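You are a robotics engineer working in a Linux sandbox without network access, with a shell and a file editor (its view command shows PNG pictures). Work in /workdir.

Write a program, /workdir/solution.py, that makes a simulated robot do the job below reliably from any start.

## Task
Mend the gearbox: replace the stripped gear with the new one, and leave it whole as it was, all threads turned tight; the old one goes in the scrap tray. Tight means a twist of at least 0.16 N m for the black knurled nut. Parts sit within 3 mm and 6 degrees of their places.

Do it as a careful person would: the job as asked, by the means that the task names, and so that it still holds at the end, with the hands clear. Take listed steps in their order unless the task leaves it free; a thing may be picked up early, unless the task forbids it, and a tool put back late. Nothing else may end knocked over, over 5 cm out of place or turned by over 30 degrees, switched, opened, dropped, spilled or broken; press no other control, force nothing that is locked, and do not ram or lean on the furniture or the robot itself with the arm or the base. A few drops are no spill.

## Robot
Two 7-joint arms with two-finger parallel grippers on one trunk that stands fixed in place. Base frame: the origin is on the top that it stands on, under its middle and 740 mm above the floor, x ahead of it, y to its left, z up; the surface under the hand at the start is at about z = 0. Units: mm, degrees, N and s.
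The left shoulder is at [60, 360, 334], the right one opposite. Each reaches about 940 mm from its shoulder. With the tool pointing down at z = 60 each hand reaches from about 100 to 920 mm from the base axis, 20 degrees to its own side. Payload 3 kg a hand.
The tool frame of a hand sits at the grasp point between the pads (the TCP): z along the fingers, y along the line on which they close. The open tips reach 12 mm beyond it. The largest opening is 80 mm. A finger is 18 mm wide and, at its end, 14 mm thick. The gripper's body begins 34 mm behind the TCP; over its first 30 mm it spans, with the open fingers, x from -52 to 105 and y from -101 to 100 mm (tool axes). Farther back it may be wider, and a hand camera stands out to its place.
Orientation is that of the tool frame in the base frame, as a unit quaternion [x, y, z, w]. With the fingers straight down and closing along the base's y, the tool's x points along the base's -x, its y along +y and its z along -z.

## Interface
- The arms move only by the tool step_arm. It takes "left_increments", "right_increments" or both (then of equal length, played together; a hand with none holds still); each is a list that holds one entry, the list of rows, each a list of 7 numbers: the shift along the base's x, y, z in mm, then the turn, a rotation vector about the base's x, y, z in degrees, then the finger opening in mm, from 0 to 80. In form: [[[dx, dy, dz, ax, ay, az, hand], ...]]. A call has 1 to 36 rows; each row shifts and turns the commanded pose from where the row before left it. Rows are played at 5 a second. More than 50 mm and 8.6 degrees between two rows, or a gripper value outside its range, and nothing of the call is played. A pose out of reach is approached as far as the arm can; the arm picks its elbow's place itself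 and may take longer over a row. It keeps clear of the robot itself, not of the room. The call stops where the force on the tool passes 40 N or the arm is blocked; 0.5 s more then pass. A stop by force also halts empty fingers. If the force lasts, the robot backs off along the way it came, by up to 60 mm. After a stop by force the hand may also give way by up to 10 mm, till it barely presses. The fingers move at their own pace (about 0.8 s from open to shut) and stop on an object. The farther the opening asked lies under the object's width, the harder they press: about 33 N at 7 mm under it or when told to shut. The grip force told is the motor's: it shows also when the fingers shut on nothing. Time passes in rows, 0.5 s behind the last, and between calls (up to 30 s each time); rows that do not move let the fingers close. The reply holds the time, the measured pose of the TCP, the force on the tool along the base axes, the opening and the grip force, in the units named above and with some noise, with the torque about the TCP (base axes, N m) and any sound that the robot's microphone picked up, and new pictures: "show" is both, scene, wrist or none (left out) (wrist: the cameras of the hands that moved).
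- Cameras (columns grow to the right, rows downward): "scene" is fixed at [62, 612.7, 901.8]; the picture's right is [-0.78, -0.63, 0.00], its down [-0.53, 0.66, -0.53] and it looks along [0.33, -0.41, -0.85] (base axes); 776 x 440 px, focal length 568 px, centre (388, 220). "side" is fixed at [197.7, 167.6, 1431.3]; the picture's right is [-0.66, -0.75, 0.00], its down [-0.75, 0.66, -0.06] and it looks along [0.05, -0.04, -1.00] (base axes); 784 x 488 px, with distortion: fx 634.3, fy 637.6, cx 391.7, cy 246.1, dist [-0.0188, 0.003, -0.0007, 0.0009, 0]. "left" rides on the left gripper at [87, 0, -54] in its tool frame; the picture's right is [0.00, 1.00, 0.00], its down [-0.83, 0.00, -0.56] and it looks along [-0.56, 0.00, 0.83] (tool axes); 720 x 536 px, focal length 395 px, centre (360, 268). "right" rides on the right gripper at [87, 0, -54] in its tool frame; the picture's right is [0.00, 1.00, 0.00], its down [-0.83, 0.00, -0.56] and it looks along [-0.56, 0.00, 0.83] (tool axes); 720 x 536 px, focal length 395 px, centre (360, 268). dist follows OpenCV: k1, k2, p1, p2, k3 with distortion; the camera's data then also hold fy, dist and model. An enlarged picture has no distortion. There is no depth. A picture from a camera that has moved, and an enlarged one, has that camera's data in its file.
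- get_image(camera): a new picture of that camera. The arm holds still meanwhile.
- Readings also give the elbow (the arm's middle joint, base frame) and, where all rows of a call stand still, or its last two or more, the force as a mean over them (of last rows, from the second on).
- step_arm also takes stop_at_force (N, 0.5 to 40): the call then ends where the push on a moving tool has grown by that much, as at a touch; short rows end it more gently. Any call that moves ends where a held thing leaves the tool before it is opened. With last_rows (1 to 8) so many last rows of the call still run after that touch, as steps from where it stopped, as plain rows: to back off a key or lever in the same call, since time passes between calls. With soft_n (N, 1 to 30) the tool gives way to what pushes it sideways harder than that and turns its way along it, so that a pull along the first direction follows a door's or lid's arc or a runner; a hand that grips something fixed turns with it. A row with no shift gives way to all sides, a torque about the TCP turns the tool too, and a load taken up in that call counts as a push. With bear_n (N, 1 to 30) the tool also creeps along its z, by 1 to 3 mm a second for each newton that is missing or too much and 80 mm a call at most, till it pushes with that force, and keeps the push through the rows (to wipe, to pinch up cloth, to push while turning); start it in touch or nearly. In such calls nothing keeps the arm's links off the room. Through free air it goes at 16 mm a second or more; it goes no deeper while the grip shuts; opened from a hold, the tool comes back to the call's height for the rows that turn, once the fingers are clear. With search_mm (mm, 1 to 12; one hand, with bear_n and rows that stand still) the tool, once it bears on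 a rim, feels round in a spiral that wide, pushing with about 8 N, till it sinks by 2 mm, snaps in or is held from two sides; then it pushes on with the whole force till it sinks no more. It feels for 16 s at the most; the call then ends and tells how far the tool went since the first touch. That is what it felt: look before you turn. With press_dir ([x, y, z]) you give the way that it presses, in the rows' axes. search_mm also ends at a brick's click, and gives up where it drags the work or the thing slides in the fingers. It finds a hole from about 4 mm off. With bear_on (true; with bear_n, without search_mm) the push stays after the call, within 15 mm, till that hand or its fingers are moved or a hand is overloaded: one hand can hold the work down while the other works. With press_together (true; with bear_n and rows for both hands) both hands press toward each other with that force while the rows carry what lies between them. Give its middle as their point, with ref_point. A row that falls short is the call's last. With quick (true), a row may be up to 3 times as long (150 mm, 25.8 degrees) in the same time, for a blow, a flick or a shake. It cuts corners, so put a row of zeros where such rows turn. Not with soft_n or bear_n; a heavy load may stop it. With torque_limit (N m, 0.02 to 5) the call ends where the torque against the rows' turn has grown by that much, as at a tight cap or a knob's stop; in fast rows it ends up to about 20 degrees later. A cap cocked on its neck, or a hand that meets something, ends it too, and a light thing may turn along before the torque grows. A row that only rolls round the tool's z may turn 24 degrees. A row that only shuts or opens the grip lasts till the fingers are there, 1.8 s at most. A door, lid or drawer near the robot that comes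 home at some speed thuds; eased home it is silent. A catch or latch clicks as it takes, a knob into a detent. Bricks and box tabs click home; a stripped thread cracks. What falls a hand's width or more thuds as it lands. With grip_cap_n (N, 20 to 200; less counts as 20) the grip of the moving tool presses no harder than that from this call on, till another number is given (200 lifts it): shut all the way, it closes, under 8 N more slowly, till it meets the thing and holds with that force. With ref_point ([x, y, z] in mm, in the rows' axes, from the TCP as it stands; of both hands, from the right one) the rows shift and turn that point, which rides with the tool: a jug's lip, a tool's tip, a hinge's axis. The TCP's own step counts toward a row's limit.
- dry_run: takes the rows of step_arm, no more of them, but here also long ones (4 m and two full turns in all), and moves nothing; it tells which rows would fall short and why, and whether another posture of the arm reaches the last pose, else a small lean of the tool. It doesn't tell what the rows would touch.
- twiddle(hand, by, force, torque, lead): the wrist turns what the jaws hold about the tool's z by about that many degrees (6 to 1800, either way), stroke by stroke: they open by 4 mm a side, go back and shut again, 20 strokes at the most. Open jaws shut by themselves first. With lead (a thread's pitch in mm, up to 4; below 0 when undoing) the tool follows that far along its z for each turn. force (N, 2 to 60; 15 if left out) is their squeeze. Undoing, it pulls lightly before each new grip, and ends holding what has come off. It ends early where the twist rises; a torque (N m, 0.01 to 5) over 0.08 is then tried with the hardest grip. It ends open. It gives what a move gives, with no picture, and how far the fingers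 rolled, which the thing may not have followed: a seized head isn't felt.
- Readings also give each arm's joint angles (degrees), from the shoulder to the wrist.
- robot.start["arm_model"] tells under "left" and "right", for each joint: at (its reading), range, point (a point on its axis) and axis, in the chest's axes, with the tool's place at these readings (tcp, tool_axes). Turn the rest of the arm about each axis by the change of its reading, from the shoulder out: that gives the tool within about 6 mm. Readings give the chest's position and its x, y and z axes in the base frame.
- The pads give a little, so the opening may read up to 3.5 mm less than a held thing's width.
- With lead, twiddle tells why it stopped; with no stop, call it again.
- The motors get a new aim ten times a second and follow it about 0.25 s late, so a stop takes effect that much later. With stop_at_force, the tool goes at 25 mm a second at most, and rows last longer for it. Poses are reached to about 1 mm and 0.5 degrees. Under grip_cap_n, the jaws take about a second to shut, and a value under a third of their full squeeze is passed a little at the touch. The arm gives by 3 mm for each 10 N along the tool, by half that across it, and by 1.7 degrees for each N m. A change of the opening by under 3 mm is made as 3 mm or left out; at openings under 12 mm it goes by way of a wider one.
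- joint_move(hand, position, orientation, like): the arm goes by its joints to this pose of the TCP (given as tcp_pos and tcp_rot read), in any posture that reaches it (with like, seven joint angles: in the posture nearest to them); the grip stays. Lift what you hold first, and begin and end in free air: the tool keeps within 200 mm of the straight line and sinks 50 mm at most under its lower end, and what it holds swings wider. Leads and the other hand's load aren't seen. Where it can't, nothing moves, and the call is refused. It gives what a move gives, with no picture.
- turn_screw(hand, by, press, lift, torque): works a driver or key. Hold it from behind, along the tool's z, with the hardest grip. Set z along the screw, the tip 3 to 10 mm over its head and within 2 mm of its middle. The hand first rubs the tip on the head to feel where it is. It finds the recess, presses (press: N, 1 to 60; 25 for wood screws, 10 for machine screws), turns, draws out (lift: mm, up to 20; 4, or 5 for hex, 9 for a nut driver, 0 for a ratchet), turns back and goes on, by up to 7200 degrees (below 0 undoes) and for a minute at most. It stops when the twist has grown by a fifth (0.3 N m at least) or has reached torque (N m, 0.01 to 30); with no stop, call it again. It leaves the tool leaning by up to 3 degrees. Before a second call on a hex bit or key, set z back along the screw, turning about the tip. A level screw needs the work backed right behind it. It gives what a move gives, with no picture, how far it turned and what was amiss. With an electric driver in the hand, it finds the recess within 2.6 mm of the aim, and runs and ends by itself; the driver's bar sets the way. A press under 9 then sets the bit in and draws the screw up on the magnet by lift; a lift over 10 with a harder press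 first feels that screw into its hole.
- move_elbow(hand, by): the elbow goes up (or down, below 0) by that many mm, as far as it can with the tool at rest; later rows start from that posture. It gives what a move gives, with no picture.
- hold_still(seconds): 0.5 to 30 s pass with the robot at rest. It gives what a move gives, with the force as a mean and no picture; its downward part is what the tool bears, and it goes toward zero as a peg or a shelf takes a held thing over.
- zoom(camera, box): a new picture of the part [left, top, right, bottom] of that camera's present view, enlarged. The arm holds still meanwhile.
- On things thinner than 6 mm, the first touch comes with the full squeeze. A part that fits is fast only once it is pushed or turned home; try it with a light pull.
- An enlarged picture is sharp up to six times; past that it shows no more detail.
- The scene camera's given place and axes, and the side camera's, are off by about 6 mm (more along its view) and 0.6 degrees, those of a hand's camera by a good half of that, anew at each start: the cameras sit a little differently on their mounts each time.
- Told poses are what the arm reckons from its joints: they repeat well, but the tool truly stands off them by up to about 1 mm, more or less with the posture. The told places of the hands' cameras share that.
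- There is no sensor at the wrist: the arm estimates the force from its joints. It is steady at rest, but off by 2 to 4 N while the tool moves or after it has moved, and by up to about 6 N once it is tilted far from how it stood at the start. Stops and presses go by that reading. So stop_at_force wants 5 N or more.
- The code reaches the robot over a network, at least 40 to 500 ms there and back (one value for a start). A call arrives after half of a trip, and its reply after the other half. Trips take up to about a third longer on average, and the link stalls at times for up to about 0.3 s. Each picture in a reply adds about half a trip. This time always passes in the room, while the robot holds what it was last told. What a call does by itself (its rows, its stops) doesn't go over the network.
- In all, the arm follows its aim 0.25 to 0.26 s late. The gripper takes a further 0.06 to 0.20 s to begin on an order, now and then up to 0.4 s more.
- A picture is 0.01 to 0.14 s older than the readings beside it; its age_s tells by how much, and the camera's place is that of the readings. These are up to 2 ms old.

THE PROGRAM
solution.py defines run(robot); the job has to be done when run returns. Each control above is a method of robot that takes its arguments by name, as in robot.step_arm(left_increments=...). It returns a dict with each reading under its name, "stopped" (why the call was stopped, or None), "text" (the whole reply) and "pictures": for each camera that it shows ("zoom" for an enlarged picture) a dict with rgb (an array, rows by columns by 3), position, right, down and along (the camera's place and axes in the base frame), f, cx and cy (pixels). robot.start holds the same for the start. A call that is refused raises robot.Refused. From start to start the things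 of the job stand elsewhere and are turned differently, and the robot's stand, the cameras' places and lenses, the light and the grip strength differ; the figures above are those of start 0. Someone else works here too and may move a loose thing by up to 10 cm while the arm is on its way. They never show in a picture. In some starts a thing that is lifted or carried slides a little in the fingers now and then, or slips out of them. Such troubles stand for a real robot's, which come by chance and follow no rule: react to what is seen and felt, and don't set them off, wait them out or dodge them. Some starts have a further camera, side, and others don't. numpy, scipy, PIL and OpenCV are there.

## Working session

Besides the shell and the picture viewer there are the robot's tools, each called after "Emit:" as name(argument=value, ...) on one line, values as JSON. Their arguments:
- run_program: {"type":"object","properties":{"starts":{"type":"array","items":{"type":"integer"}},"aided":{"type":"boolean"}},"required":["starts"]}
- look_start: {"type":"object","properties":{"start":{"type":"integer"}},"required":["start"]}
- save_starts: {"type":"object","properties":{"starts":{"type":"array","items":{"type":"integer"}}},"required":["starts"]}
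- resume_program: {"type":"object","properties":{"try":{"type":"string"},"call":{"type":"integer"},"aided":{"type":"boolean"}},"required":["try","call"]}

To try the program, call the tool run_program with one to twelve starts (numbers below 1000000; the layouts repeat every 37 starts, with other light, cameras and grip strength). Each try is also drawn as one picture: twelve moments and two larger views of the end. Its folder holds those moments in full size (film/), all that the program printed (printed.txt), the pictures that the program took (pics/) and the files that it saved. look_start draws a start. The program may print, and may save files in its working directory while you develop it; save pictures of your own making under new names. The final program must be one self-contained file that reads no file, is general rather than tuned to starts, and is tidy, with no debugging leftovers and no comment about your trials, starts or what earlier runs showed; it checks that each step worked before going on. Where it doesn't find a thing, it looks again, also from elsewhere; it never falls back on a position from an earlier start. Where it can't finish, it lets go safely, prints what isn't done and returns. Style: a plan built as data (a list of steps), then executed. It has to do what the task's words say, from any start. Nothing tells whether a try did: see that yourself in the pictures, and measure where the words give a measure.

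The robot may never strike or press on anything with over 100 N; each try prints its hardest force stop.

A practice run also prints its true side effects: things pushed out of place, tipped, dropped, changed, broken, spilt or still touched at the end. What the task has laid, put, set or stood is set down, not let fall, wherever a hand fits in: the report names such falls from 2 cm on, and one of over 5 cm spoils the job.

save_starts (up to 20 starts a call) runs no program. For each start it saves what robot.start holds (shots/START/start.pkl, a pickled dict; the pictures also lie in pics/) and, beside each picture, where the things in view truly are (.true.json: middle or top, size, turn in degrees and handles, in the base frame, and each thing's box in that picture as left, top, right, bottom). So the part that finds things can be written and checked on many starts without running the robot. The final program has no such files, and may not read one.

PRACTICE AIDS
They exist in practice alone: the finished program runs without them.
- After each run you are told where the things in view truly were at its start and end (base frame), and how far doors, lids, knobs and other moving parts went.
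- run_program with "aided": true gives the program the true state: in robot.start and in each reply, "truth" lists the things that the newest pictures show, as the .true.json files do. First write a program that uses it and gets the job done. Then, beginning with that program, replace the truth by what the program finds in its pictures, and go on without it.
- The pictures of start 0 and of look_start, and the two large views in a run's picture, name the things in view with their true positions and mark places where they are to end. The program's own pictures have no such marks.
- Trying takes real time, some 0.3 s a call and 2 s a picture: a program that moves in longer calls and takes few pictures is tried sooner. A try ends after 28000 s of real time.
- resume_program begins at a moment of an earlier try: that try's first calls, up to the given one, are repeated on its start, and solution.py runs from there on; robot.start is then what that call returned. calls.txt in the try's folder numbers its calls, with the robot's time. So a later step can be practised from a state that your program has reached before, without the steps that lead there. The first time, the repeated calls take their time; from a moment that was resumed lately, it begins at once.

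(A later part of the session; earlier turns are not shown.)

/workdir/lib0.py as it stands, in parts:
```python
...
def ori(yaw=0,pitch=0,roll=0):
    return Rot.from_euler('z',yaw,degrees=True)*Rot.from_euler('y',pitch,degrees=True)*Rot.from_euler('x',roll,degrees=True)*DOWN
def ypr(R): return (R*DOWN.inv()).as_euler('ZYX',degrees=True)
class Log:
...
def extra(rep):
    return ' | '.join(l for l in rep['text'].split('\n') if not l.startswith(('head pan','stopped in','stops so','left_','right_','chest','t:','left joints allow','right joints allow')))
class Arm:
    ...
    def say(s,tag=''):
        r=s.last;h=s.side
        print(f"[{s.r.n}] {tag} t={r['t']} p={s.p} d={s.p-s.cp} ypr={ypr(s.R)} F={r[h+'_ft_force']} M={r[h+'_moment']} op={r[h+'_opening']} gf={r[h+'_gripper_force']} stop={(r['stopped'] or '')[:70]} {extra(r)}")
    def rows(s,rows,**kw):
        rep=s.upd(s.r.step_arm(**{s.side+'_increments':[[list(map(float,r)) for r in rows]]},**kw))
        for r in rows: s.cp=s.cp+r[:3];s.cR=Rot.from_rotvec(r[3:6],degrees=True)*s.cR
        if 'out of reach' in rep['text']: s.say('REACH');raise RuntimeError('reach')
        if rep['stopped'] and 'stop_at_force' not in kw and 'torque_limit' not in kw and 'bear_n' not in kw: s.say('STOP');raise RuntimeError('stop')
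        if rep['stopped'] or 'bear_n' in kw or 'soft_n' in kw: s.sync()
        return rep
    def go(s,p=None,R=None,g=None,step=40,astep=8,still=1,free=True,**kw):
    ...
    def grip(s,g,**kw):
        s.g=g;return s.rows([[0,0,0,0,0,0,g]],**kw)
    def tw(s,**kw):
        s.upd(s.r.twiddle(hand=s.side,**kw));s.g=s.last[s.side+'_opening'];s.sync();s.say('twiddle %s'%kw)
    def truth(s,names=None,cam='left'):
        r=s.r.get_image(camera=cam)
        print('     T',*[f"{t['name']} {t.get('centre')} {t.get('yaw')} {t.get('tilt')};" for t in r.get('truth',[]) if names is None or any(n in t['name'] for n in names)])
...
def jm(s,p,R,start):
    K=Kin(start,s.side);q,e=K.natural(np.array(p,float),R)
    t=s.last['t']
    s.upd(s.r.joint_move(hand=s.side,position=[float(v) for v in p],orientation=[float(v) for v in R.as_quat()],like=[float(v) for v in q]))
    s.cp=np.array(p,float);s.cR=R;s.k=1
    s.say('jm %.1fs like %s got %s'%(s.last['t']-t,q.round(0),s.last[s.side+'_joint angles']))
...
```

View /workdir/v/a.png

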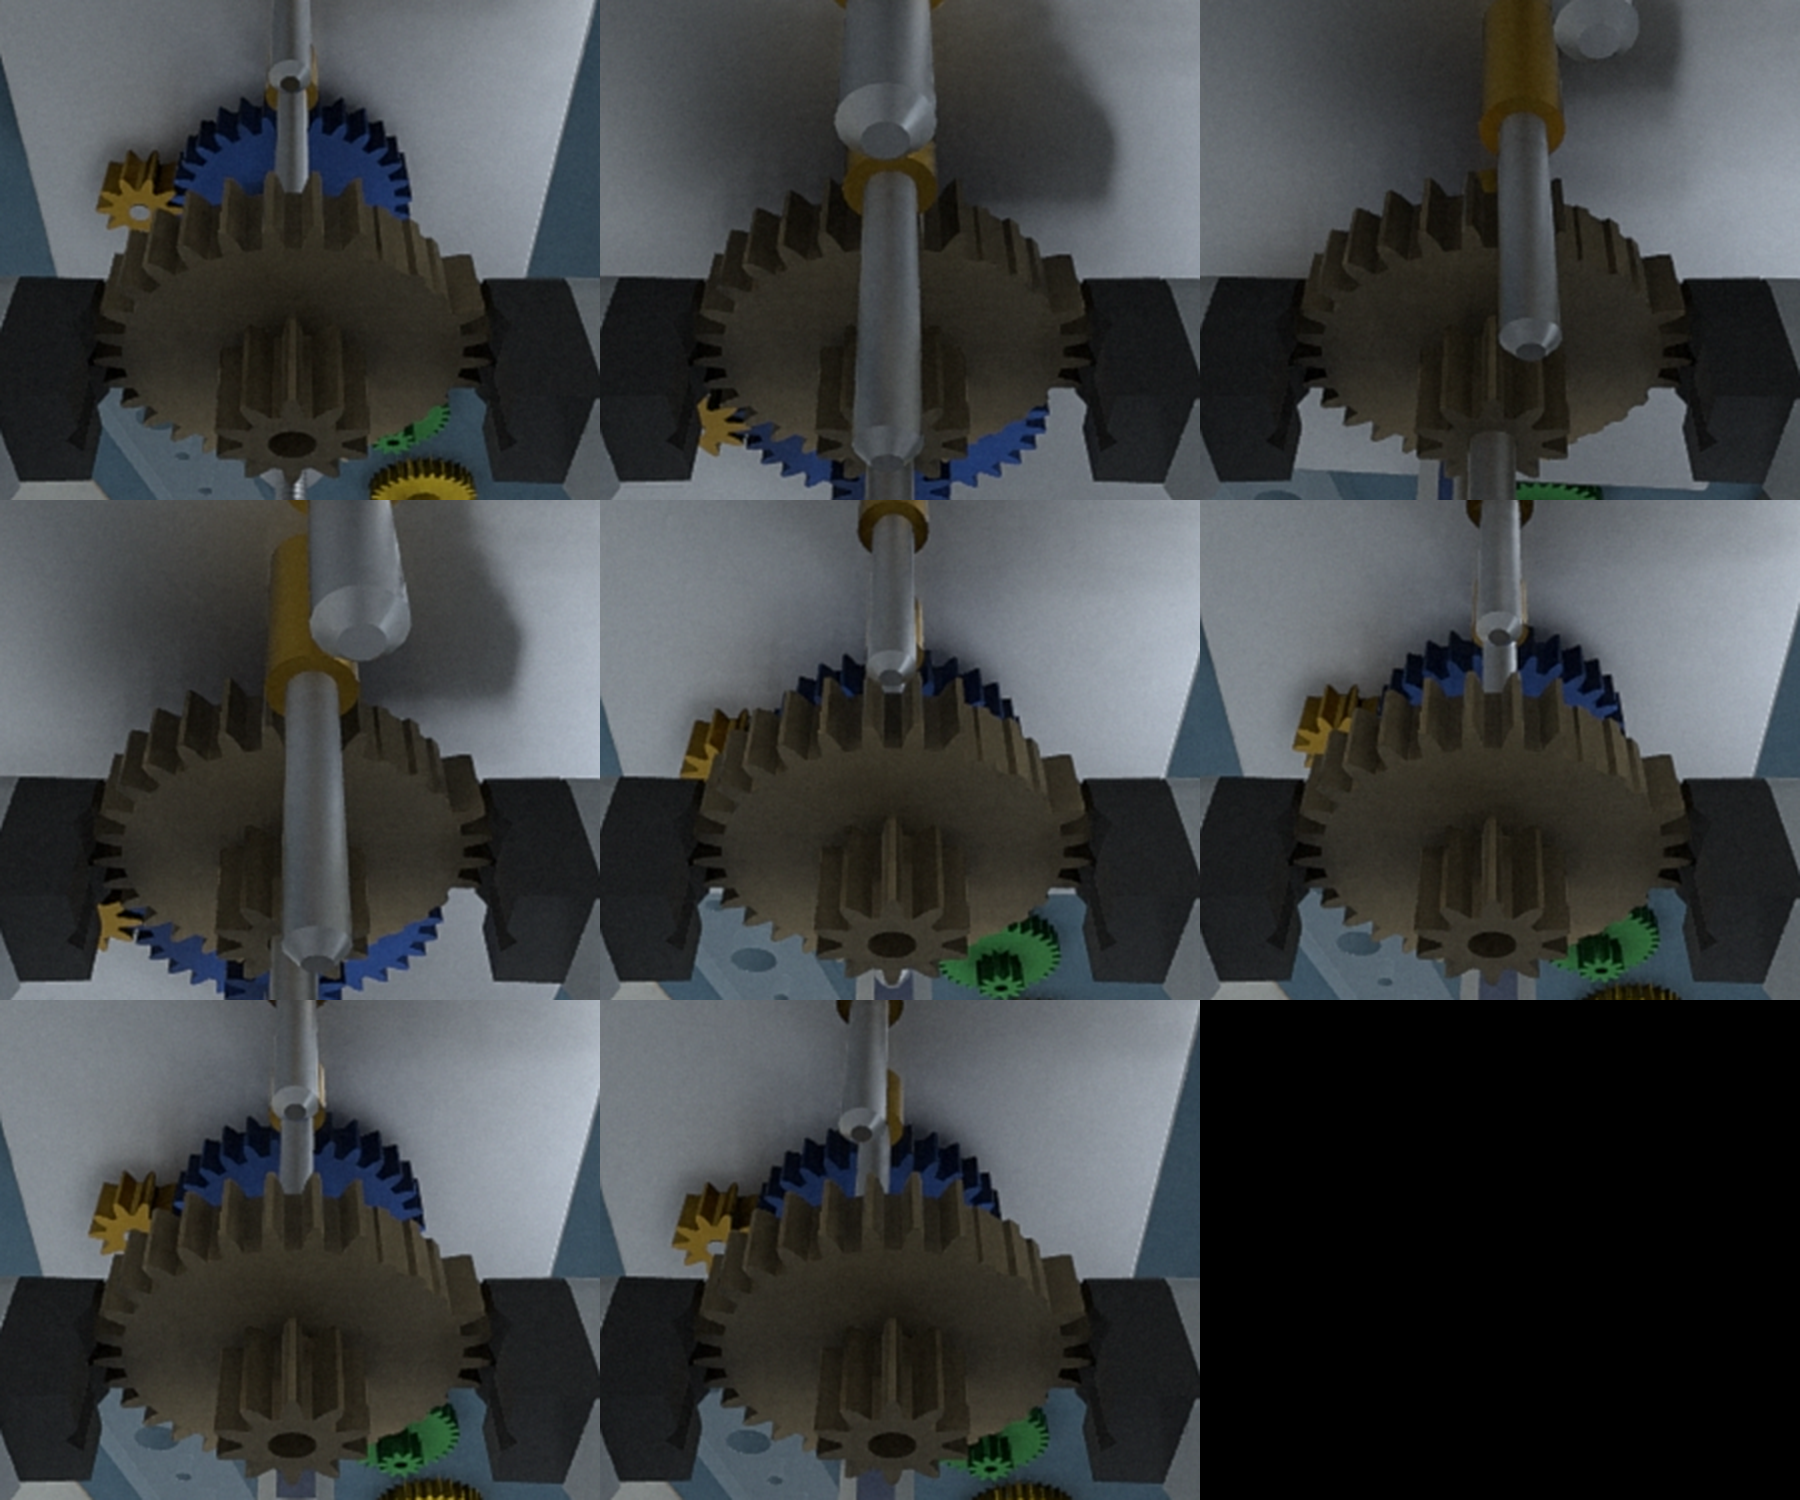

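```bash
cd /workdir
cat > solution.py <<'E'
import sys;sys.path.insert(0,'/workdir')
from lib0 import *
def run(robot):
    robot=Log(robot);T0=time.time()
    S=pickle.load(open('/workdir/shots/1/start.pkl','rb'))
    A=Arm(robot,'right');A.g=0
    c=np.array([307.4,27.2,0.]);a=-105.3;u=np.array([np.cos(np.radians(a)),np.sin(np.radians(a)),0]);v=np.array([-u[1],u[0],0])
    P=lambda x,z,y=0:c+u*x+v*y+[0,0,z]
    R=ori(a+180);Z=np.array([0,0,1.])
    def seat(x,z,name):
        for off in (0,4,-4,8):
            A.go(P(x,z-3),step=2,stop_at_force=9,free=False);A.say('%s %s'%(name,off))
            if A.p[2]<z+1.5 or A.p[2]>z+11:return
            A.go(A.cp+3*Z,free=False);A.go(None,ori(a+180+[4,-4,8,0][[0,4,-4,8].index(off)]),free=False)
    A.go(P(-15,94),step=2,stop_at_force=9,free=False);A.say('s');A.grip(62);A.go(P(-15,200));A.jm(P(-15,200),R,S)
    for x,z,xy,zp,op,name,top in[(15,107,(330.7,260.2),24.9,62,'green',140),(45,131,(329.8,330.6),39.8,35,'yellow',155),(0,125,(420.4,280.7),24.8,62,'cover',150)]:
        A.go([*xy,200],ori(90),op);A.go([*xy,zp],stop_at_force=10);A.grip(0);A.go([*xy,200]);A.go(P(x,200),R);A.jm(P(x,200),R,S);A.go(P(x,top+8));A.truth([name,'frame'],'right');A.go(P(x,top),free=False)
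        seat(x,z,name);A.grip(op);A.go(P(x,200),free=False);A.truth([name,'frame'],'right')
        print('real',time.time()-T0)
    xy=(338.6,-181.8)
    A.go(None,None,40);A.jm([*xy,200],ori(90),S);A.go([*xy,26],stop_at_force=10);A.grip(0,show='wrist');A.go([*xy,200]);A.jm(P(-83,200),ori(a+90),S);A.go(P(-83,154));A.truth(['nut','frame'],'right')
    A.go(P(-83,138),step=1,stop_at_force=7,free=False);A.say('nut touch');A.truth(['nut','frame'],'right')
    for i in range(5):
        A.tw(by=720,lead=1,force=20,torque=0.25);A.truth(['nut','frame'],'right')
        if 'twist' in A.last['text'] or 'tight' in A.last['text']:break
    print('real',time.time()-T0)
E
```

```text
(no output)
```

Emit:
resume_program(try="013_start1", call=149, aided=true)

```text
start 1: the program ran to its end; ended at 685 s after 72 calls; force stops 0; side effects: none; picture: runs/018_start1/film.png
truly, at the start (base frame, mm): gearbox frame middle [308.0, 27.0, 72.0], turned -106.0 degrees; blue gear middle [321.0, 70.0, 85.0], turned -106.0 degrees; new gear middle [228.0, 283.0, 21.0], turned -112.0 degrees; green gear middle [304.0, 13.0, 103.0], turned -106.0 degrees; yellow output gear middle [296.0, -16.0, 119.0], turned -106.0 degrees; clear gear cover middle [308.0, 27.0, 120.0], turned -106.0 degrees; black knurled nut middle [332.0, 107.0, 132.0], turned -106.0 degrees; black knurled nut middle [285.0, -53.0, 132.0], turned -106.0 degrees; stripped gear middle [313.0, 41.0, 94.0], turned -106.0 degrees; scrap top [403.0, -270.0, 16.0], turned -90.0 degrees; gearbox repair leaflet middle [595.0, 18.0, 133.0], turned -91.0 degrees; scrap tray middle [403.0, -270.0, 25.0], turned -90.0 degrees; teal t-shirt middle [323.0, 527.0, 45.0], its own corners (two of the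 hem, then the upper outer ends) [[333.0, 521.0, 55.0], [339.0, 612.0, 1.0], [344.0, 543.0, 1.0], [203.0, 565.0, 1.0]], the middle of its top edge [288.0, 543.0, 4.0], 13% lying open; gearbox repair kit board middle [337.0, 24.0, 6.0], turned -90.0 degrees
truly, at the end (base frame, mm): gearbox frame middle [308.0, 29.0, 72.0], turned -105.0 degrees; blue gear middle [319.0, 72.0, 85.0], turned -105.0 degrees; new gear middle [228.0, 283.0, 21.0], turned -112.0 degrees; green gear middle [304.0, 15.0, 103.0], turned -104.0 degrees; yellow output gear middle [296.0, -14.0, 119.0], turned -107.0 degrees; clear gear cover middle [308.0, 29.0, 120.0], turned -105.0 degrees; black knurled nut middle [329.0, 109.0, 132.0], turned -164.0 degrees; black knurled nut middle [381.0, -125.0, 20.0], turned 117.0 degrees; stripped gear middle [311.0, 44.0, 94.0], turned -105.0 degrees; scrap top [403.0, -271.0, 16.0], turned -90.0 degrees; gearbox repair kit board middle [337.0, 24.0, 6.0], turned -90.0 degrees; gearbox repair leaflet middle [595.0, 18.0, 133.0], turned -91.0 degrees; teal t-shirt middle [323.0, 527.0, 45.0], its own corners (two of the hem, then the upper outer ends) [[333.0, 521.0, 55.0], [339.0, 612.0, 1.0], [344.0, 543.0, 1.0], [203.0, 565.0, 1.0]], the middle of its top edge [288.0, 543.0, 4.0], 13% lying open; scrap tray middle [403.0, -271.0, 25.0], turned -90.0 degrees
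08] F=[0.0, 1.6, -1.3] M=[-0.1, -0.04, 0.13] op=39.8 gf=0.2 stop= 
[60] jm 4.1s like [ 60.   9.   0. 128.   0.  43.  75.] got [57.8, 8.8, 2.1, 128.6, -0.2, 42.4, 75.1] t=490.4 p=[329.9 107.  200.2] d=[ 0.6  -0.26  0.2 ] ypr=[-15.06   0.05   0.34] F=[-0.3, -1.4, -1.5] M=[0.31, -0.03, 0.12] op=25.7 gf=28.7 stop= 
     T gearbox frame [307.0, 27.0, 72.0] -105.0 0; black knurled nut [329.0, 106.0, 148.0] -85.0 0; black knurled nut [381.0, -125.0, 20.0] 117.0 0;
[63] nut touch t=495.6 p=[329.8 107.4 146.8] d=[0. 0. 0.] ypr=[-15.06  -0.02  -0.11] F=[-1.9, -0.3, 1.0] M=[0.01, -0.13, 0.22] op=25.7 gf=29.0 stop=stopped in row 11 (right hand): the force on the tool changed by as mu 
     T gearbox frame [307.0, 27.0, 72.0] -105.0 0; black knurled nut [329.0, 107.0, 141.0] -85.0 0; black knurled nut [381.0, -125.0, 20.0] 117.0 0;
[65] twiddle {'by': 720, 'lead': 1, 'force': 20, 'torque': 0.25} t=545.4 p=[328.5 107.2 144.4] d=[0. 0. 0.] ypr=[-15.63   0.16   0.32] F=[-0.5, -0.1, -2.0] M=[-0.14, 0.0, 0.18] op=41.0 gf=0.1 stop= fingers rolled: 720.0 | strokes: 5
     T gearbox frame [307.0, 27.0, 72.0] -105.0 0; black knurled nut [328.0, 107.0, 136.0] -88.0 0; black knurled nut [381.0, -125.0, 20.0] 117.0 0;
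[67] twiddle {'by': 720, 'lead': 1, 'force': 20, 'torque': 0.25} t=597.0 p=[328.2 107.5 142.4] d=[0. 0. 0.] ypr=[-16.44   0.02   0.11] F=[-0.9, 0.7, -0.2] M=[-0.05, 0.04, 0.02] op=41.0 gf=0.0 stop= fingers rolled: 720.0 | strokes: 5
     T gearbox frame [307.0, 27.0, 72.0] -105.0 0; black knurled nut [328.0, 107.0, 134.0] -90.0 0; black knurled nut [381.0, -125.0, 20.0] 117.0 0;
[69] twiddle {'by': 720, 'lead': 1, 'force': 20, 'torque': 0.25} t=648.2 p=[329.5 107.  139.8] d=[0. 0. 0.] ypr=[-16.91  -0.36  -0.06] F=[-0.8, -0.8, -1.4] M=[0.15, -0.14, 0.01] op=41.0 gf=0.2 stop= fingers rolled: 720.0 | strokes: 5
     T gearbox frame [307.0, 27.0, 72.0] -105.0 0; black knurled nut [328.0, 107.0, 132.0] -91.0 0; black knurled nut [381.0, -125.0, 20.0] 117.0 0;
[71] twiddle {'by': 720, 'lead': 1, 'force': 20, 'torque': 0.25} t=684.2 p=[330.1 108.2 140.6] d=[0. 0. 0.] ypr=[118.41  -0.47  -0.12] F=[-1.3, -0.4, -0.6] M=[-0.08, -0.07, 0.05] op=41.0 gf=0.0 stop=the twist at the wrist rose to the torque asked for fingers rolled: 225.0 | strokes: 4 | stopped: the twist at the wrist rose to the torque asked for
     T gearbox frame [308.0, 29.0, 72.0] -105.0 0; black knurled nut [329.0, 109.0, 132.0] -164.0 0; black knurled nut [381.0, -125.0, 20.0] 117.0 0;
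real 550.6636817455292
```

```bash
cd /workdir; cat runs/018_start1/printed.txt | cut -c1-520
```

```text
[1] s t=362.5 p=[311.7  41.5  97.9] d=[0. 0. 0.] ypr=[74.79 -0.07  0.09] F=[-1.5, 0.6, 1.3] M=[-0.06, 0.0, -0.06] op=46.8 gf=29.2 stop=stopped in row 23 (right hand): the force on the tool changed by as mu 
[4] jm 3.6s like [ 58.  -1.   0. 141.   0.  39. -17.] got [45.6, -0.8, 12.4, 141.4, 0.5, 39.4, -17.1] t=369.1 p=[311.  42. 200.] d=[-0.36  0.33  0.  ] ypr=[74.73 -0.07  0.09] F=[-0.7, 1.0, 0.3] M=[-0.02, -0.05, 0.26] op=61.6 gf=0.1 stop= 
[10] jm 1.5s like [ 57.  -5.   0. 147.   0.  38. -18.] got [50.8, -5.2, 6.1, 146.6, 1.2, 38.7, -18.8] t=387.1 p=[303.3  12.9 200.1] d=[-0.14  0.17  0.1 ] ypr=[74.79  0.11  0.23] F=[-1.4, 0.3, -2.3] M=[-0.07, -0.13, 0.11] op=46.8 gf=28.9 stop= 
     T gearbox frame [307.0, 27.0, 72.0] -105.0 0; green gear [303.0, 13.0, 144.0] -105.0 0;
[14] green 0 t=395.1 p=[303.7  12.2 107.1] d=[0. 0. 0.] ypr=[74.79  0.11  0.23] F=[-1.3, -1.4, -0.1] M=[0.05, -0.16, 0.25] op=46.8 gf=28.5 stop=stopped in row 19 (right hand): the force on the tool changed by as mu 
     T gearbox frame [307.0, 27.0, 72.0] -105.0 0; green gear [303.0, 12.0, 103.0] -105.0 0;
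real 63.638378620147705
[23] jm 1.0s like [ 56. -10.   0. 152.   0.  38. -19.] got [52.4, -9.6, 3.3, 151.7, 0.6, 38.0, -19.4] t=416.0 p=[296.1 -16.1 199.6] d=[ 0.57  0.11 -0.4 ] ypr=[74.63  0.23 -0.11] F=[-0.9, 0.8, -0.8] M=[-0.07, 0.01, 0.23] op=15.2 gf=28.7 stop= 
     T gearbox frame [307.0, 27.0, 72.0] -105.0 0; yellow output gear [295.0, -17.0, 150.0] -108.0 1;
[27] yellow 0 t=423.0 p=[295.8 -15.9 131.6] d=[0. 0. 0.] ypr=[74.63  0.23 -0.11] F=[0.1, -0.9, 1.2] M=[0.0, -0.05, -0.05] op=15.2 gf=28.6 stop=stopped in row 15 (right hand): the force on the tool changed by as mu 
     T gearbox frame [307.0, 27.0, 72.0] -105.0 0; yellow output gear [295.0, -17.0, 119.0] -108.0 0;
real 101.94240236282349
[36] jm 1.2s like [ 57.  -3.   0. 144.   0.  39. -17.] got [51.3, -2.9, 6.2, 143.9, 0.4, 39.0, -17.8] t=445.0 p=[307.8  27.2 199.9] d=[ 0.4  0.  -0.1] ypr=[74.89  0.16 -0.02] F=[-1.8, 1.5, -2.9] M=[-0.16, -0.01, -0.03] op=45.6 gf=29.3 stop= 
     T gearbox frame [307.0, 27.0, 72.0] -105.0 0; clear gear cover [307.0, 27.0, 149.0] -105.0 0;
[40] cover 0 t=451.8 p=[307.5  27.3 128.9] d=[0. 0. 0.] ypr=[74.89 -0.23  0.11] F=[-1.8, 0.8, 1.3] M=[0.06, -0.22, 0.23] op=45.6 gf=28.5 stop=stopped in row 13 (right hand): the force on the tool changed by as mu 
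[43] cover 4 t=456.1 p=[307.7  26.8 128.4] d=[0. 0. 0.] ypr=[77.98  0.16 -0.02] F=[-1.1, -1.1, 0.9] M=[0.06, -0.03, -0.28] op=45.6 gf=28.9 stop=stopped in row 5 (right hand): the force on the tool changed by as muc 
[46] cover -4 t=460.4 p=[307.6  28.2 128.5] d=[0. 0. 0.] ypr=[74.15  0.3  -0.21] F=[-1.7, 0.3, -1.7] M=[-0.04, -0.1, 0.32] op=45.6 gf=28.8 stop=stopped in row 4 (right hand): the force on the tool changed by as muc 
[49] cover 8 t=465.5 p=[307.9  28.  128.6] d=[0. 0. 0.] ypr=[80.92  0.09  0.07] F=[-0.9, -0.5, 0.2] M=[0.16, -0.19, -0.2] op=46.8 gf=28.9 stop=stopped in row 5 (right hand): the force on the tool changed by as muc 
     T gearbox frame [307.0, 27.0, 72.0] -105.0 0; clear gear cover [307.0, 27.0, 120.0] -105.0 0;
real 176.7123782634735
[56] jm 2.0s like [ 33. -26.   0. 167.   0.  39. -57.] got [32.7, -25.7, -0.2, 166.9, 0.1, 38.5, -57.8] t=474.8 p=[ 338.7 -182.1  199.9] d=[ 0.1 -0.3 -0.1] ypr=[90.16 -0.24 -0.08] F=[0.0, 1.6, -1.3] M=[-0.1, -0.04, 0.13] op=39.8 gf=0.2 stop= 
[60] jm 4.1s like [ 60.   9.   0. 128.   0.  43.  75.] got [57.8, 8.8, 2.1, 128.6, -0.2, 42.4, 75.1] t=490.4 p=[329.9 107.  200.2] d=[ 0.6  -0.26  0.2 ] ypr=[-15.06   0.05   0.34] F=[-0.3, -1.4, -1.5] M=[0.31, -0.03, 0.12] op=25.7 gf=28.7 stop= 
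     T gearbox frame [307.0, 27.0, 72.0] -105.0 0; black knurled nut [329.0, 106.0, 148.0] -85.0 0; black knurled nut [381.0, -125.0, 20.0] 117.0 0;
[63] nut touch t=495.6 p=[329.8 107.4 146.8] d=[0. 0. 0.] ypr=[-15.06  -0.02  -0.11] F=[-1.9, -0.3, 1.0] M=[0.01, -0.13, 0.22] op=25.7 gf=29.0 stop=stopped in row 11 (right hand): the force on the tool changed by as mu 
     T gearbox frame [307.0, 27.0, 72.0] -105.0 0; black knurled nut [329.0, 107.0, 141.0] -85.0 0; black knurled nut [381.0, -125.0, 20.0] 117.0 0;
[65] twiddle {'by': 720, 'lead': 1, 'force': 20, 'torque': 0.25} t=545.4 p=[328.5 107.2 144.4] d=[0. 0. 0.] ypr=[-15.63   0.16   0.32] F=[-0.5, -0.1, -2.0] M=[-0.14, 0.0, 0.18] op=41.0 gf=0.1 stop= fingers rolled: 720.0 | strokes: 5
     T gearbox frame [307.0, 27.0, 72.0] -105.0 0; black knurled nut [328.0, 107.0, 136.0] -88.0 0; black knurled nut [381.0, -125.0, 20.0] 117.0 0;
[67] twiddle {'by': 720, 'lead': 1, 'force': 20, 'torque': 0.25} t=597.0 p=[328.2 107.5 142.4] d=[0. 0. 0.] ypr=[-16.44   0.02   0.11] F=[-0.9, 0.7, -0.2] M=[-0.05, 0.04, 0.02] op=41.0 gf=0.0 stop= fingers rolled: 720.0 | strokes: 5
     T gearbox frame [307.0, 27.0, 72.0] -105.0 0; black knurled nut [328.0, 107.0, 134.0] -90.0 0; black knurled nut [381.0, -125.0, 20.0] 117.0 0;
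[69] twiddle {'by': 720, 'lead': 1, 'force': 20, 'torque': 0.25} t=648.2 p=[329.5 107.  139.8] d=[0. 0. 0.] ypr=[-16.91  -0.36  -0.06] F=[-0.8, -0.8, -1.4] M=[0.15, -0.14, 0.01] op=41.0 gf=0.2 stop= fingers rolled: 720.0 | strokes: 5
     T gearbox frame [307.0, 27.0, 72.0] -105.0 0; black knurled nut [328.0, 107.0, 132.0] -91.0 0; black knurled nut [381.0, -125.0, 20.0] 117.0 0;
[71] twiddle {'by': 720, 'lead': 1, 'force': 20, 'torque': 0.25} t=684.2 p=[330.1 108.2 140.6] d=[0. 0. 0.] ypr=[118.41  -0.47  -0.12] F=[-1.3, -0.4, -0.6] M=[-0.08, -0.07, 0.05] op=41.0 gf=0.0 stop=the twist at the wrist rose to the torque asked for fingers rolled: 225.0 | strokes: 4 | stopped: the twist at the wrist rose to the torque asked for
     T gearbox frame [308.0, 29.0, 72.0] -105.0 0; black knurled nut [329.0, 109.0, 132.0] -164.0 0; black knurled nut [381.0, -125.0, 20.0] 117.0 0;
real 550.6636817455292
```

```bash
cd /workdir
cat > solution.py <<'E'
import sys;sys.path.insert(0,'/workdir')
from lib0 import *
def run(robot):
    robot=Log(robot);T0=time.time();S=robot.start
    B=Arm(robot,'left');B.go([380,620,420])
    A=Arm(robot,'right')
    xy=(331.0,106.9)
    A.jm([*xy,220],ori(60),S);A.go([*xy,170],g=40);A.go([*xy,138],stop_at_force=10);A.grip(0)
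    ang=0
    def turn(d,n,pic=False):
        nonlocal ang
        for i in range(n):
            ang+=d
            r=A.rows([[0,0,d/360,0,0,d,0]]+[[0,0,0,0,0,0,0]]*5)
            print(ang,'yaw %.1f'%(ypr(A.R)[0]-60),r['right_moment'],r['right_ft_force'],extra(r))
        A.truth(['nut','frame'],'right')
    turn(0,2);print(A.last['text']);turn(3,6);turn(6,5);turn(20,2);turn(-20,2);turn(-6,5);turn(-3,6);turn(-3,5);turn(-3,5)
    A.grip(40);A.truth(['nut','frame'],'right')
    print('real',time.time()-T0)
E
```

```text
(no output)
```

Emit:
run_program(starts=[1], aided=true)

```text
start 1: the program ran to its end; ended at 96 s after 54 calls; force stops 0; side effects: none; picture: runs/019_start1/film.png
truly, at the start (base frame, mm): gearbox frame middle [308.0, 27.0, 72.0], turned -106.0 degrees; blue gear middle [321.0, 70.0, 85.0], turned -106.0 degrees; new gear middle [228.0, 283.0, 21.0], turned -112.0 degrees; green gear middle [304.0, 13.0, 103.0], turned -106.0 degrees; yellow output gear middle [296.0, -16.0, 119.0], turned -106.0 degrees; clear gear cover middle [308.0, 27.0, 120.0], turned -106.0 degrees; black knurled nut middle [332.0, 107.0, 132.0], turned -106.0 degrees; black knurled nut middle [285.0, -53.0, 132.0], turned -106.0 degrees; stripped gear middle [313.0, 41.0, 94.0], turned -106.0 degrees; scrap top [403.0, -270.0, 16.0], turned -90.0 degrees; gearbox repair leaflet middle [595.0, 18.0, 133.0], turned -91.0 degrees; scrap tray middle [403.0, -270.0, 25.0], turned -90.0 degrees; teal t-shirt middle [323.0, 527.0, 45.0], its own corners (two of the hem, then the upper outer ends) [[333.0, 521.0, 55.0], [339.0, 612.0, 1.0], [344.0, 543.0, 1.0], [203.0, 565.0, 1.0]], the middle of its top edge [288.0, 543.0, 4.0], 13%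 lying open; gearbox repair kit board middle [337.0, 24.0, 6.0], turned -90.0 degrees
truly, at the end (base frame, mm): gearbox frame middle [309.0, 29.0, 72.0], turned -106.0 degrees; blue gear middle [321.0, 73.0, 85.0], turned -106.0 degrees; new gear middle [227.0, 283.0, 21.0], turned -112.0 degrees; green gear middle [304.0, 15.0, 103.0], turned -106.0 degrees; yellow output gear middle [296.0, -14.0, 119.0], turned -106.0 degrees; clear gear cover middle [309.0, 29.0, 120.0], turned -106.0 degrees; black knurled nut middle [332.0, 109.0, 132.0], turned -133.0 degrees; black knurled nut middle [285.0, -50.0, 132.0], turned -106.0 degrees; stripped gear middle [313.0, 44.0, 94.0], turned -106.0 degrees; scrap top [402.0, -271.0, 16.0], turned -90.0 degrees; gearbox repair kit board middle [337.0, 24.0, 6.0], turned -90.0 degrees; gearbox repair leaflet middle [595.0, 18.0, 133.0], turned -91.0 degrees; teal t-shirt middle [323.0, 527.0, 45.0], its own corners (two of the hem, then the upper outer ends) [[333.0, 521.0, 55.0], [339.0, 612.0, 1.0], [344.0, 543.0, 1.0], [203.0, 565.0, 1.0]], the middle of its top edge [288.0, 543.0, 4.0], 13% lying open; scrap tray middle [402.0, -271.0, 25.0], turned -90.0 degrees
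 -1.6] 
     T gearbox frame [308.0, 27.0, 72.0] -106.0 0; black knurled nut [331.0, 107.0, 132.0] -58.0 0; black knurled nut [285.0, -52.0, 132.0] -106.0 0;
68 yaw 68.0 [0.05, -0.31, 0.38] [1.9, 0.7, -0.9] 
88 yaw 87.7 [-0.07, 0.0, 0.02] [4.8, 2.0, -1.3] 
     T gearbox frame [308.0, 27.0, 72.0] -106.0 0; black knurled nut [331.0, 107.0, 132.0] -18.0 0; black knurled nut [285.0, -52.0, 132.0] -106.0 0;
68 yaw 68.2 [-0.29, -0.19, 0.18] [2.0, 1.8, -0.7] 
48 yaw 47.8 [-0.02, -0.12, 0.17] [1.2, 1.0, -0.9] 
     T gearbox frame [308.0, 27.0, 72.0] -106.0 0; black knurled nut [331.0, 107.0, 132.0] -58.0 0; black knurled nut [285.0, -52.0, 132.0] -106.0 0;
42 yaw 42.0 [0.14, -0.17, 0.17] [2.6, -0.4, -0.6] 
36 yaw 36.2 [-0.19, -0.01, 0.09] [2.6, 1.5, -1.3] 
30 yaw 29.9 [-0.24, 0.04, 0.04] [3.0, 1.6, -1.2] 
24 yaw 24.0 [-0.19, -0.16, 0.14] [2.1, 1.5, 0.2] 
18 yaw 18.0 [-0.03, -0.18, -0.01] [1.7, 1.7, -0.6] 
     T gearbox frame [308.0, 27.0, 72.0] -106.0 0; black knurled nut [331.0, 107.0, 132.0] -88.0 0; black knurled nut [285.0, -52.0, 132.0] -106.0 0;
15 yaw 14.9 [0.02, -0.16, 0.05] [1.5, 1.3, -1.2] 
12 yaw 12.0 [0.09, -0.04, 0.0] [2.5, 1.2, -0.3] 
9 yaw 9.1 [0.1, -0.01, 0.04] [0.0, 0.5, -0.5] 
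6 yaw 6.1 [0.1, 0.03, 0.09] [1.8, 1.6, -1.3] 
3 yaw 2.9 [0.13, -0.03, 0.13] [-1.2, 1.2, -0.4] 
0 yaw 0.0 [-0.13, 0.0, 0.12] [-0.3, 1.3, -0.3] 
     T gearbox frame [308.0, 28.0, 72.0] -106.0 0; black knurled nut [331.0, 108.0, 132.0] -105.0 0; black knurled nut [285.0, -52.0, 132.0] -106.0 0;
-3 yaw -2.8 [-0.06, 0.09, 0.14] [-0.4, 0.7, -1.6] 
-6 yaw -6.0 [-0.04, -0.12, 0.2] [2.1, 5.0, -0.9] 
-9 yaw -8.7 [-0.05, -0.12, 0.16] [1.4, 3.3, -1.5] 
-12 yaw -11.8 [0.14, -0.1, 0.18] [-1.3, 3.1, -1.0] 
-15 yaw -15.0 [0.21, -0.02, 0.09] [-0.9, 3.3, -0.7] 
     T gearbox frame [308.0, 28.0, 72.0] -106.0 0; black knurled nut [331.0, 108.0, 132.0] -120.0 0; black knurled nut [285.0, -51.0, 132.0] -106.0 0;
-18 yaw -17.8 [0.04, -0.1, 0.26] [3.1, 5.7, -2.0] 
-21 yaw -20.7 [-0.17, -0.09, 0.27] [1.1, 4.4, -0.8] 
-24 yaw -23.8 [-0.09, -0.15, 0.36] [1.0, 4.6, -0.5] 
-27 yaw -26.6 [-0.31, -0.23, 0.34] [-1.3, 4.3, -1.6] 
-30 yaw -29.6 [-0.08, -0.07, 0.43] [1.2, 5.6, -0.9] 
     T gearbox frame [309.0, 29.0, 72.0] -106.0 0; black knurled nut [332.0, 109.0, 132.0] -133.0 0; black knurled nut [285.0, -51.0, 132.0] -106.0 0;
     T gearbox frame [309.0, 29.0, 72.0] -106.0 0; black knurled nut [332.0, 109.0, 132.0] -133.0 0; black knurled nut [285.0, -50.0, 132.0] -106.0 0;
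real 366.2840688228607
```

```bash
cd /workdir; cat runs/019_start1/printed.txt | cut -c1-220
```

```text
[2] jm 5.3s like [ 60.   7.   0. 128.   0.  45.  -0.] got [56.4, 7.0, 3.5, 127.6, -0.7, 45.5, 0.4] t=5.3 p=[330.6 107.1 220. ] d=[-0.4  0.2  0. ] ypr=[60.1   0.06 -0.1 ] F=[-0.4, 0.1, -1.4] M=[-0.01, -0.18, 0.22] op=80.0
0 yaw -0.1 [0.04, -0.27, 0.08] [1.2, -0.7, 0.0] 
0 yaw -0.1 [0.05, -0.28, 0.07] [1.2, -0.7, 0.1] 
     T gearbox frame [308.0, 27.0, 72.0] -106.0 0; black knurled nut [332.0, 107.0, 132.0] -106.0 0; black knurled nut [285.0, -53.0, 132.0] -106.0 0;
t: 14.4
left_tcp_pos: [380.0, 620.3, 420.1]
left_tcp_rot: [0.0, 1.0, 0.0, 0.0]
left_ft_force: [0.5, -1.1, 0.2]
left_mean force: [0.51, -1.02, 0.18]
left_moment: [0.12, 0.04, -0.07]
left_opening: 80.0
left_gripper_force: 0.0
left_joint angles: [-10.4, -29.4, -23.9, 132.2, -11.9, 75.3, -28.4]
left_elbow: [-34.0, 377.0, 646.2]
right_tcp_pos: [331.9, 106.5, 138.4]
right_tcp_rot: [-0.499, 0.866, 0.001, 0.001]
right_ft_force: [1.2, -0.7, 0.1]
right_mean force: [1.16, -0.73, 0.03]
right_moment: [0.05, -0.28, 0.07]
right_opening: 25.7
right_gripper_force: 29.0
right_joint angles: [60.3, 16.0, -0.5, 129.5, 0.2, 34.4, -0.2]
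right_elbow: [142.9, -215.9, 614.9]
right joints allow a turn about the tool's z of: [150.0, -250.0]
chest position: [-0.0, 0.2, 334.1]
chest axes: [[1.0, 0.0, 0.0], [0.0, 1.0, 0.0], [0.0, 0.0, 1.0]]
head pan, tilt: [6.4, 62.5]
3 yaw 2.8 [0.2, -0.2, 0.14] [1.2, -1.8, 0.4] 
6 yaw 5.8 [0.03, -0.12, 0.13] [1.3, -0.9, -0.8] 
9 yaw 8.7 [-0.01, -0.03, 0.17] [1.9, 1.3, -1.2] 
12 yaw 11.8 [-0.08, -0.12, 0.15] [2.8, 0.7, -1.3] 
15 yaw 14.6 [-0.14, -0.22, 0.11] [1.3, 1.2, -0.1] 
18 yaw 17.7 [-0.07, -0.07, 0.13] [1.2, 0.7, -0.7] 
     T gearbox frame [308.0, 27.0, 72.0] -106.0 0; black knurled nut [332.0, 107.0, 132.0] -88.0 0; black knurled nut [285.0, -52.0, 132.0] -106.0 0;
24 yaw 23.8 [-0.1, -0.03, 0.14] [3.6, 2.2, 0.7] 
30 yaw 30.0 [0.08, -0.15, 0.12] [1.0, -2.4, 0.0] 
36 yaw 35.9 [-0.02, -0.17, 0.24] [2.1, -1.7, -0.5] 
42 yaw 41.7 [0.09, -0.02, 0.04] [1.9, -1.5, -0.8] 
48 yaw 47.8 [-0.16, -0.18, 0.21] [2.5, 1.9, -1.6] 
     T gearbox frame [308.0, 27.0, 72.0] -106.0 0; black knurled nut [331.0, 107.0, 132.0] -58.0 0; black knurled nut [285.0, -52.0, 132.0] -106.0 0;
68 yaw 68.0 [0.05, -0.31, 0.38] [1.9, 0.7, -0.9] 
88 yaw 87.7 [-0.07, 0.0, 0.02] [4.8, 2.0, -1.3] 
     T gearbox frame [308.0, 27.0, 72.0] -106.0 0; black knurled nut [331.0, 107.0, 132.0] -18.0 0; black knurled nut [285.0, -52.0, 132.0] -106.0 0;
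68 yaw 68.2 [-0.29, -0.19, 0.18] [2.0, 1.8, -0.7] 
48 yaw 47.8 [-0.02, -0.12, 0.17] [1.2, 1.0, -0.9] 
     T gearbox frame [308.0, 27.0, 72.0] -106.0 0; black knurled nut [331.0, 107.0, 132.0] -58.0 0; black knurled nut [285.0, -52.0, 132.0] -106.0 0;
42 yaw 42.0 [0.14, -0.17, 0.17] [2.6, -0.4, -0.6] 
36 yaw 36.2 [-0.19, -0.01, 0.09] [2.6, 1.5, -1.3] 
30 yaw 29.9 [-0.24, 0.04, 0.04] [3.0, 1.6, -1.2] 
24 yaw 24.0 [-0.19, -0.16, 0.14] [2.1, 1.5, 0.2] 
18 yaw 18.0 [-0.03, -0.18, -0.01] [1.7, 1.7, -0.6] 
     T gearbox frame [308.0, 27.0, 72.0] -106.0 0; black knurled nut [331.0, 107.0, 132.0] -88.0 0; black knurled nut [285.0, -52.0, 132.0] -106.0 0;
15 yaw 14.9 [0.02, -0.16, 0.05] [1.5, 1.3, -1.2] 
12 yaw 12.0 [0.09, -0.04, 0.0] [2.5, 1.2, -0.3] 
9 yaw 9.1 [0.1, -0.01, 0.04] [0.0, 0.5, -0.5] 
6 yaw 6.1 [0.1, 0.03, 0.09] [1.8, 1.6, -1.3] 
3 yaw 2.9 [0.13, -0.03, 0.13] [-1.2, 1.2, -0.4] 
0 yaw 0.0 [-0.13, 0.0, 0.12] [-0.3, 1.3, -0.3] 
     T gearbox frame [308.0, 28.0, 72.0] -106.0 0; black knurled nut [331.0, 108.0, 132.0] -105.0 0; black knurled nut [285.0, -52.0, 132.0] -106.0 0;
-3 yaw -2.8 [-0.06, 0.09, 0.14] [-0.4, 0.7, -1.6] 
-6 yaw -6.0 [-0.04, -0.12, 0.2] [2.1, 5.0, -0.9] 
-9 yaw -8.7 [-0.05, -0.12, 0.16] [1.4, 3.3, -1.5] 
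-12 yaw -11.8 [0.14, -0.1, 0.18] [-1.3, 3.1, -1.0] 
-15 yaw -15.0 [0.21, -0.02, 0.09] [-0.9, 3.3, -0.7] 
     T gearbox frame [308.0, 28.0, 72.0] -106.0 0; black knurled nut [331.0, 108.0, 132.0] -120.0 0; black knurled nut [285.0, -51.0, 132.0] -106.0 0;
-18 yaw -17.8 [0.04, -0.1, 0.26] [3.1, 5.7, -2.0] 
-21 yaw -20.7 [-0.17, -0.09, 0.27] [1.1, 4.4, -0.8] 
-24 yaw -23.8 [-0.09, -0.15, 0.36] [1.0, 4.6, -0.5] 
-27 yaw -26.6 [-0.31, -0.23, 0.34] [-1.3, 4.3, -1.6] 
-30 yaw -29.6 [-0.08, -0.07, 0.43] [1.2, 5.6, -0.9] 
     T gearbox frame [309.0, 29.0, 72.0] -106.0 0; black knurled nut [332.0, 109.0, 132.0] -133.0 0; black knurled nut [285.0, -51.0, 132.0] -106.0 0;
     T gearbox frame [309.0, 29.0, 72.0] -106.0 0; black knurled nut [332.0, 109.0, 132.0] -133.0 0; black knurled nut [285.0, -50.0, 132.0] -106.0 0;
real 366.2840688228607
```

```bash
cd /workdir
cat > solution.py <<'E'
import sys;sys.path.insert(0,'/workdir')
from lib0 import *
def run(robot):
    robot=Log(robot);T0=time.time();S=robot.start
    T={1:.2,4:.3,6:.45}[int(os.getcwd().split('start')[-1])] if 'start' in os.getcwd() else .3
    print(os.getcwd(),T,time.ctime())
    B=Arm(robot,'left');B.go([380,620,420])
    A=Arm(robot,'right')
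    A.jm([330,0,430],ori(0,15),S);r=robot.get_image(camera='right')
    xy=max([t['centre'][:2] for t in r['truth'] if 'nut' in t['name']],key=lambda p:p[1])
    A.jm([*xy,220],ori(60),S);A.go([*xy,170],g=40);A.go([*xy,138],stop_at_force=10);A.truth(['nut','frame'],'right');A.grip(0)
    A.rows([[0,0,20/360,0,0,20,0]]*5+[[0,0,0,0,0,0,40]]*2)
    A.tw(by=360,lead=1,force=20,torque=T);A.truth(['nut','frame'],'right')
    A.grip(0);y0=ypr(A.R)[0];ang=0
    for i in range(10):
        ang-=6
        r=A.rows([[0,0,0,0,0,-6,0]]+[[0,0,0,0,0,0,0]])
        print(ang,'yaw %.1f'%(ypr(A.R)[0]-y0),r['right_moment'],r['right_ft_force'],extra(r))
        if i%2:A.truth(['nut','frame'],'right')
    A.grip(40);A.truth(['nut','frame'],'right')
    print('real',time.time()-T0,time.ctime())
E
```

```text
(no output)
```

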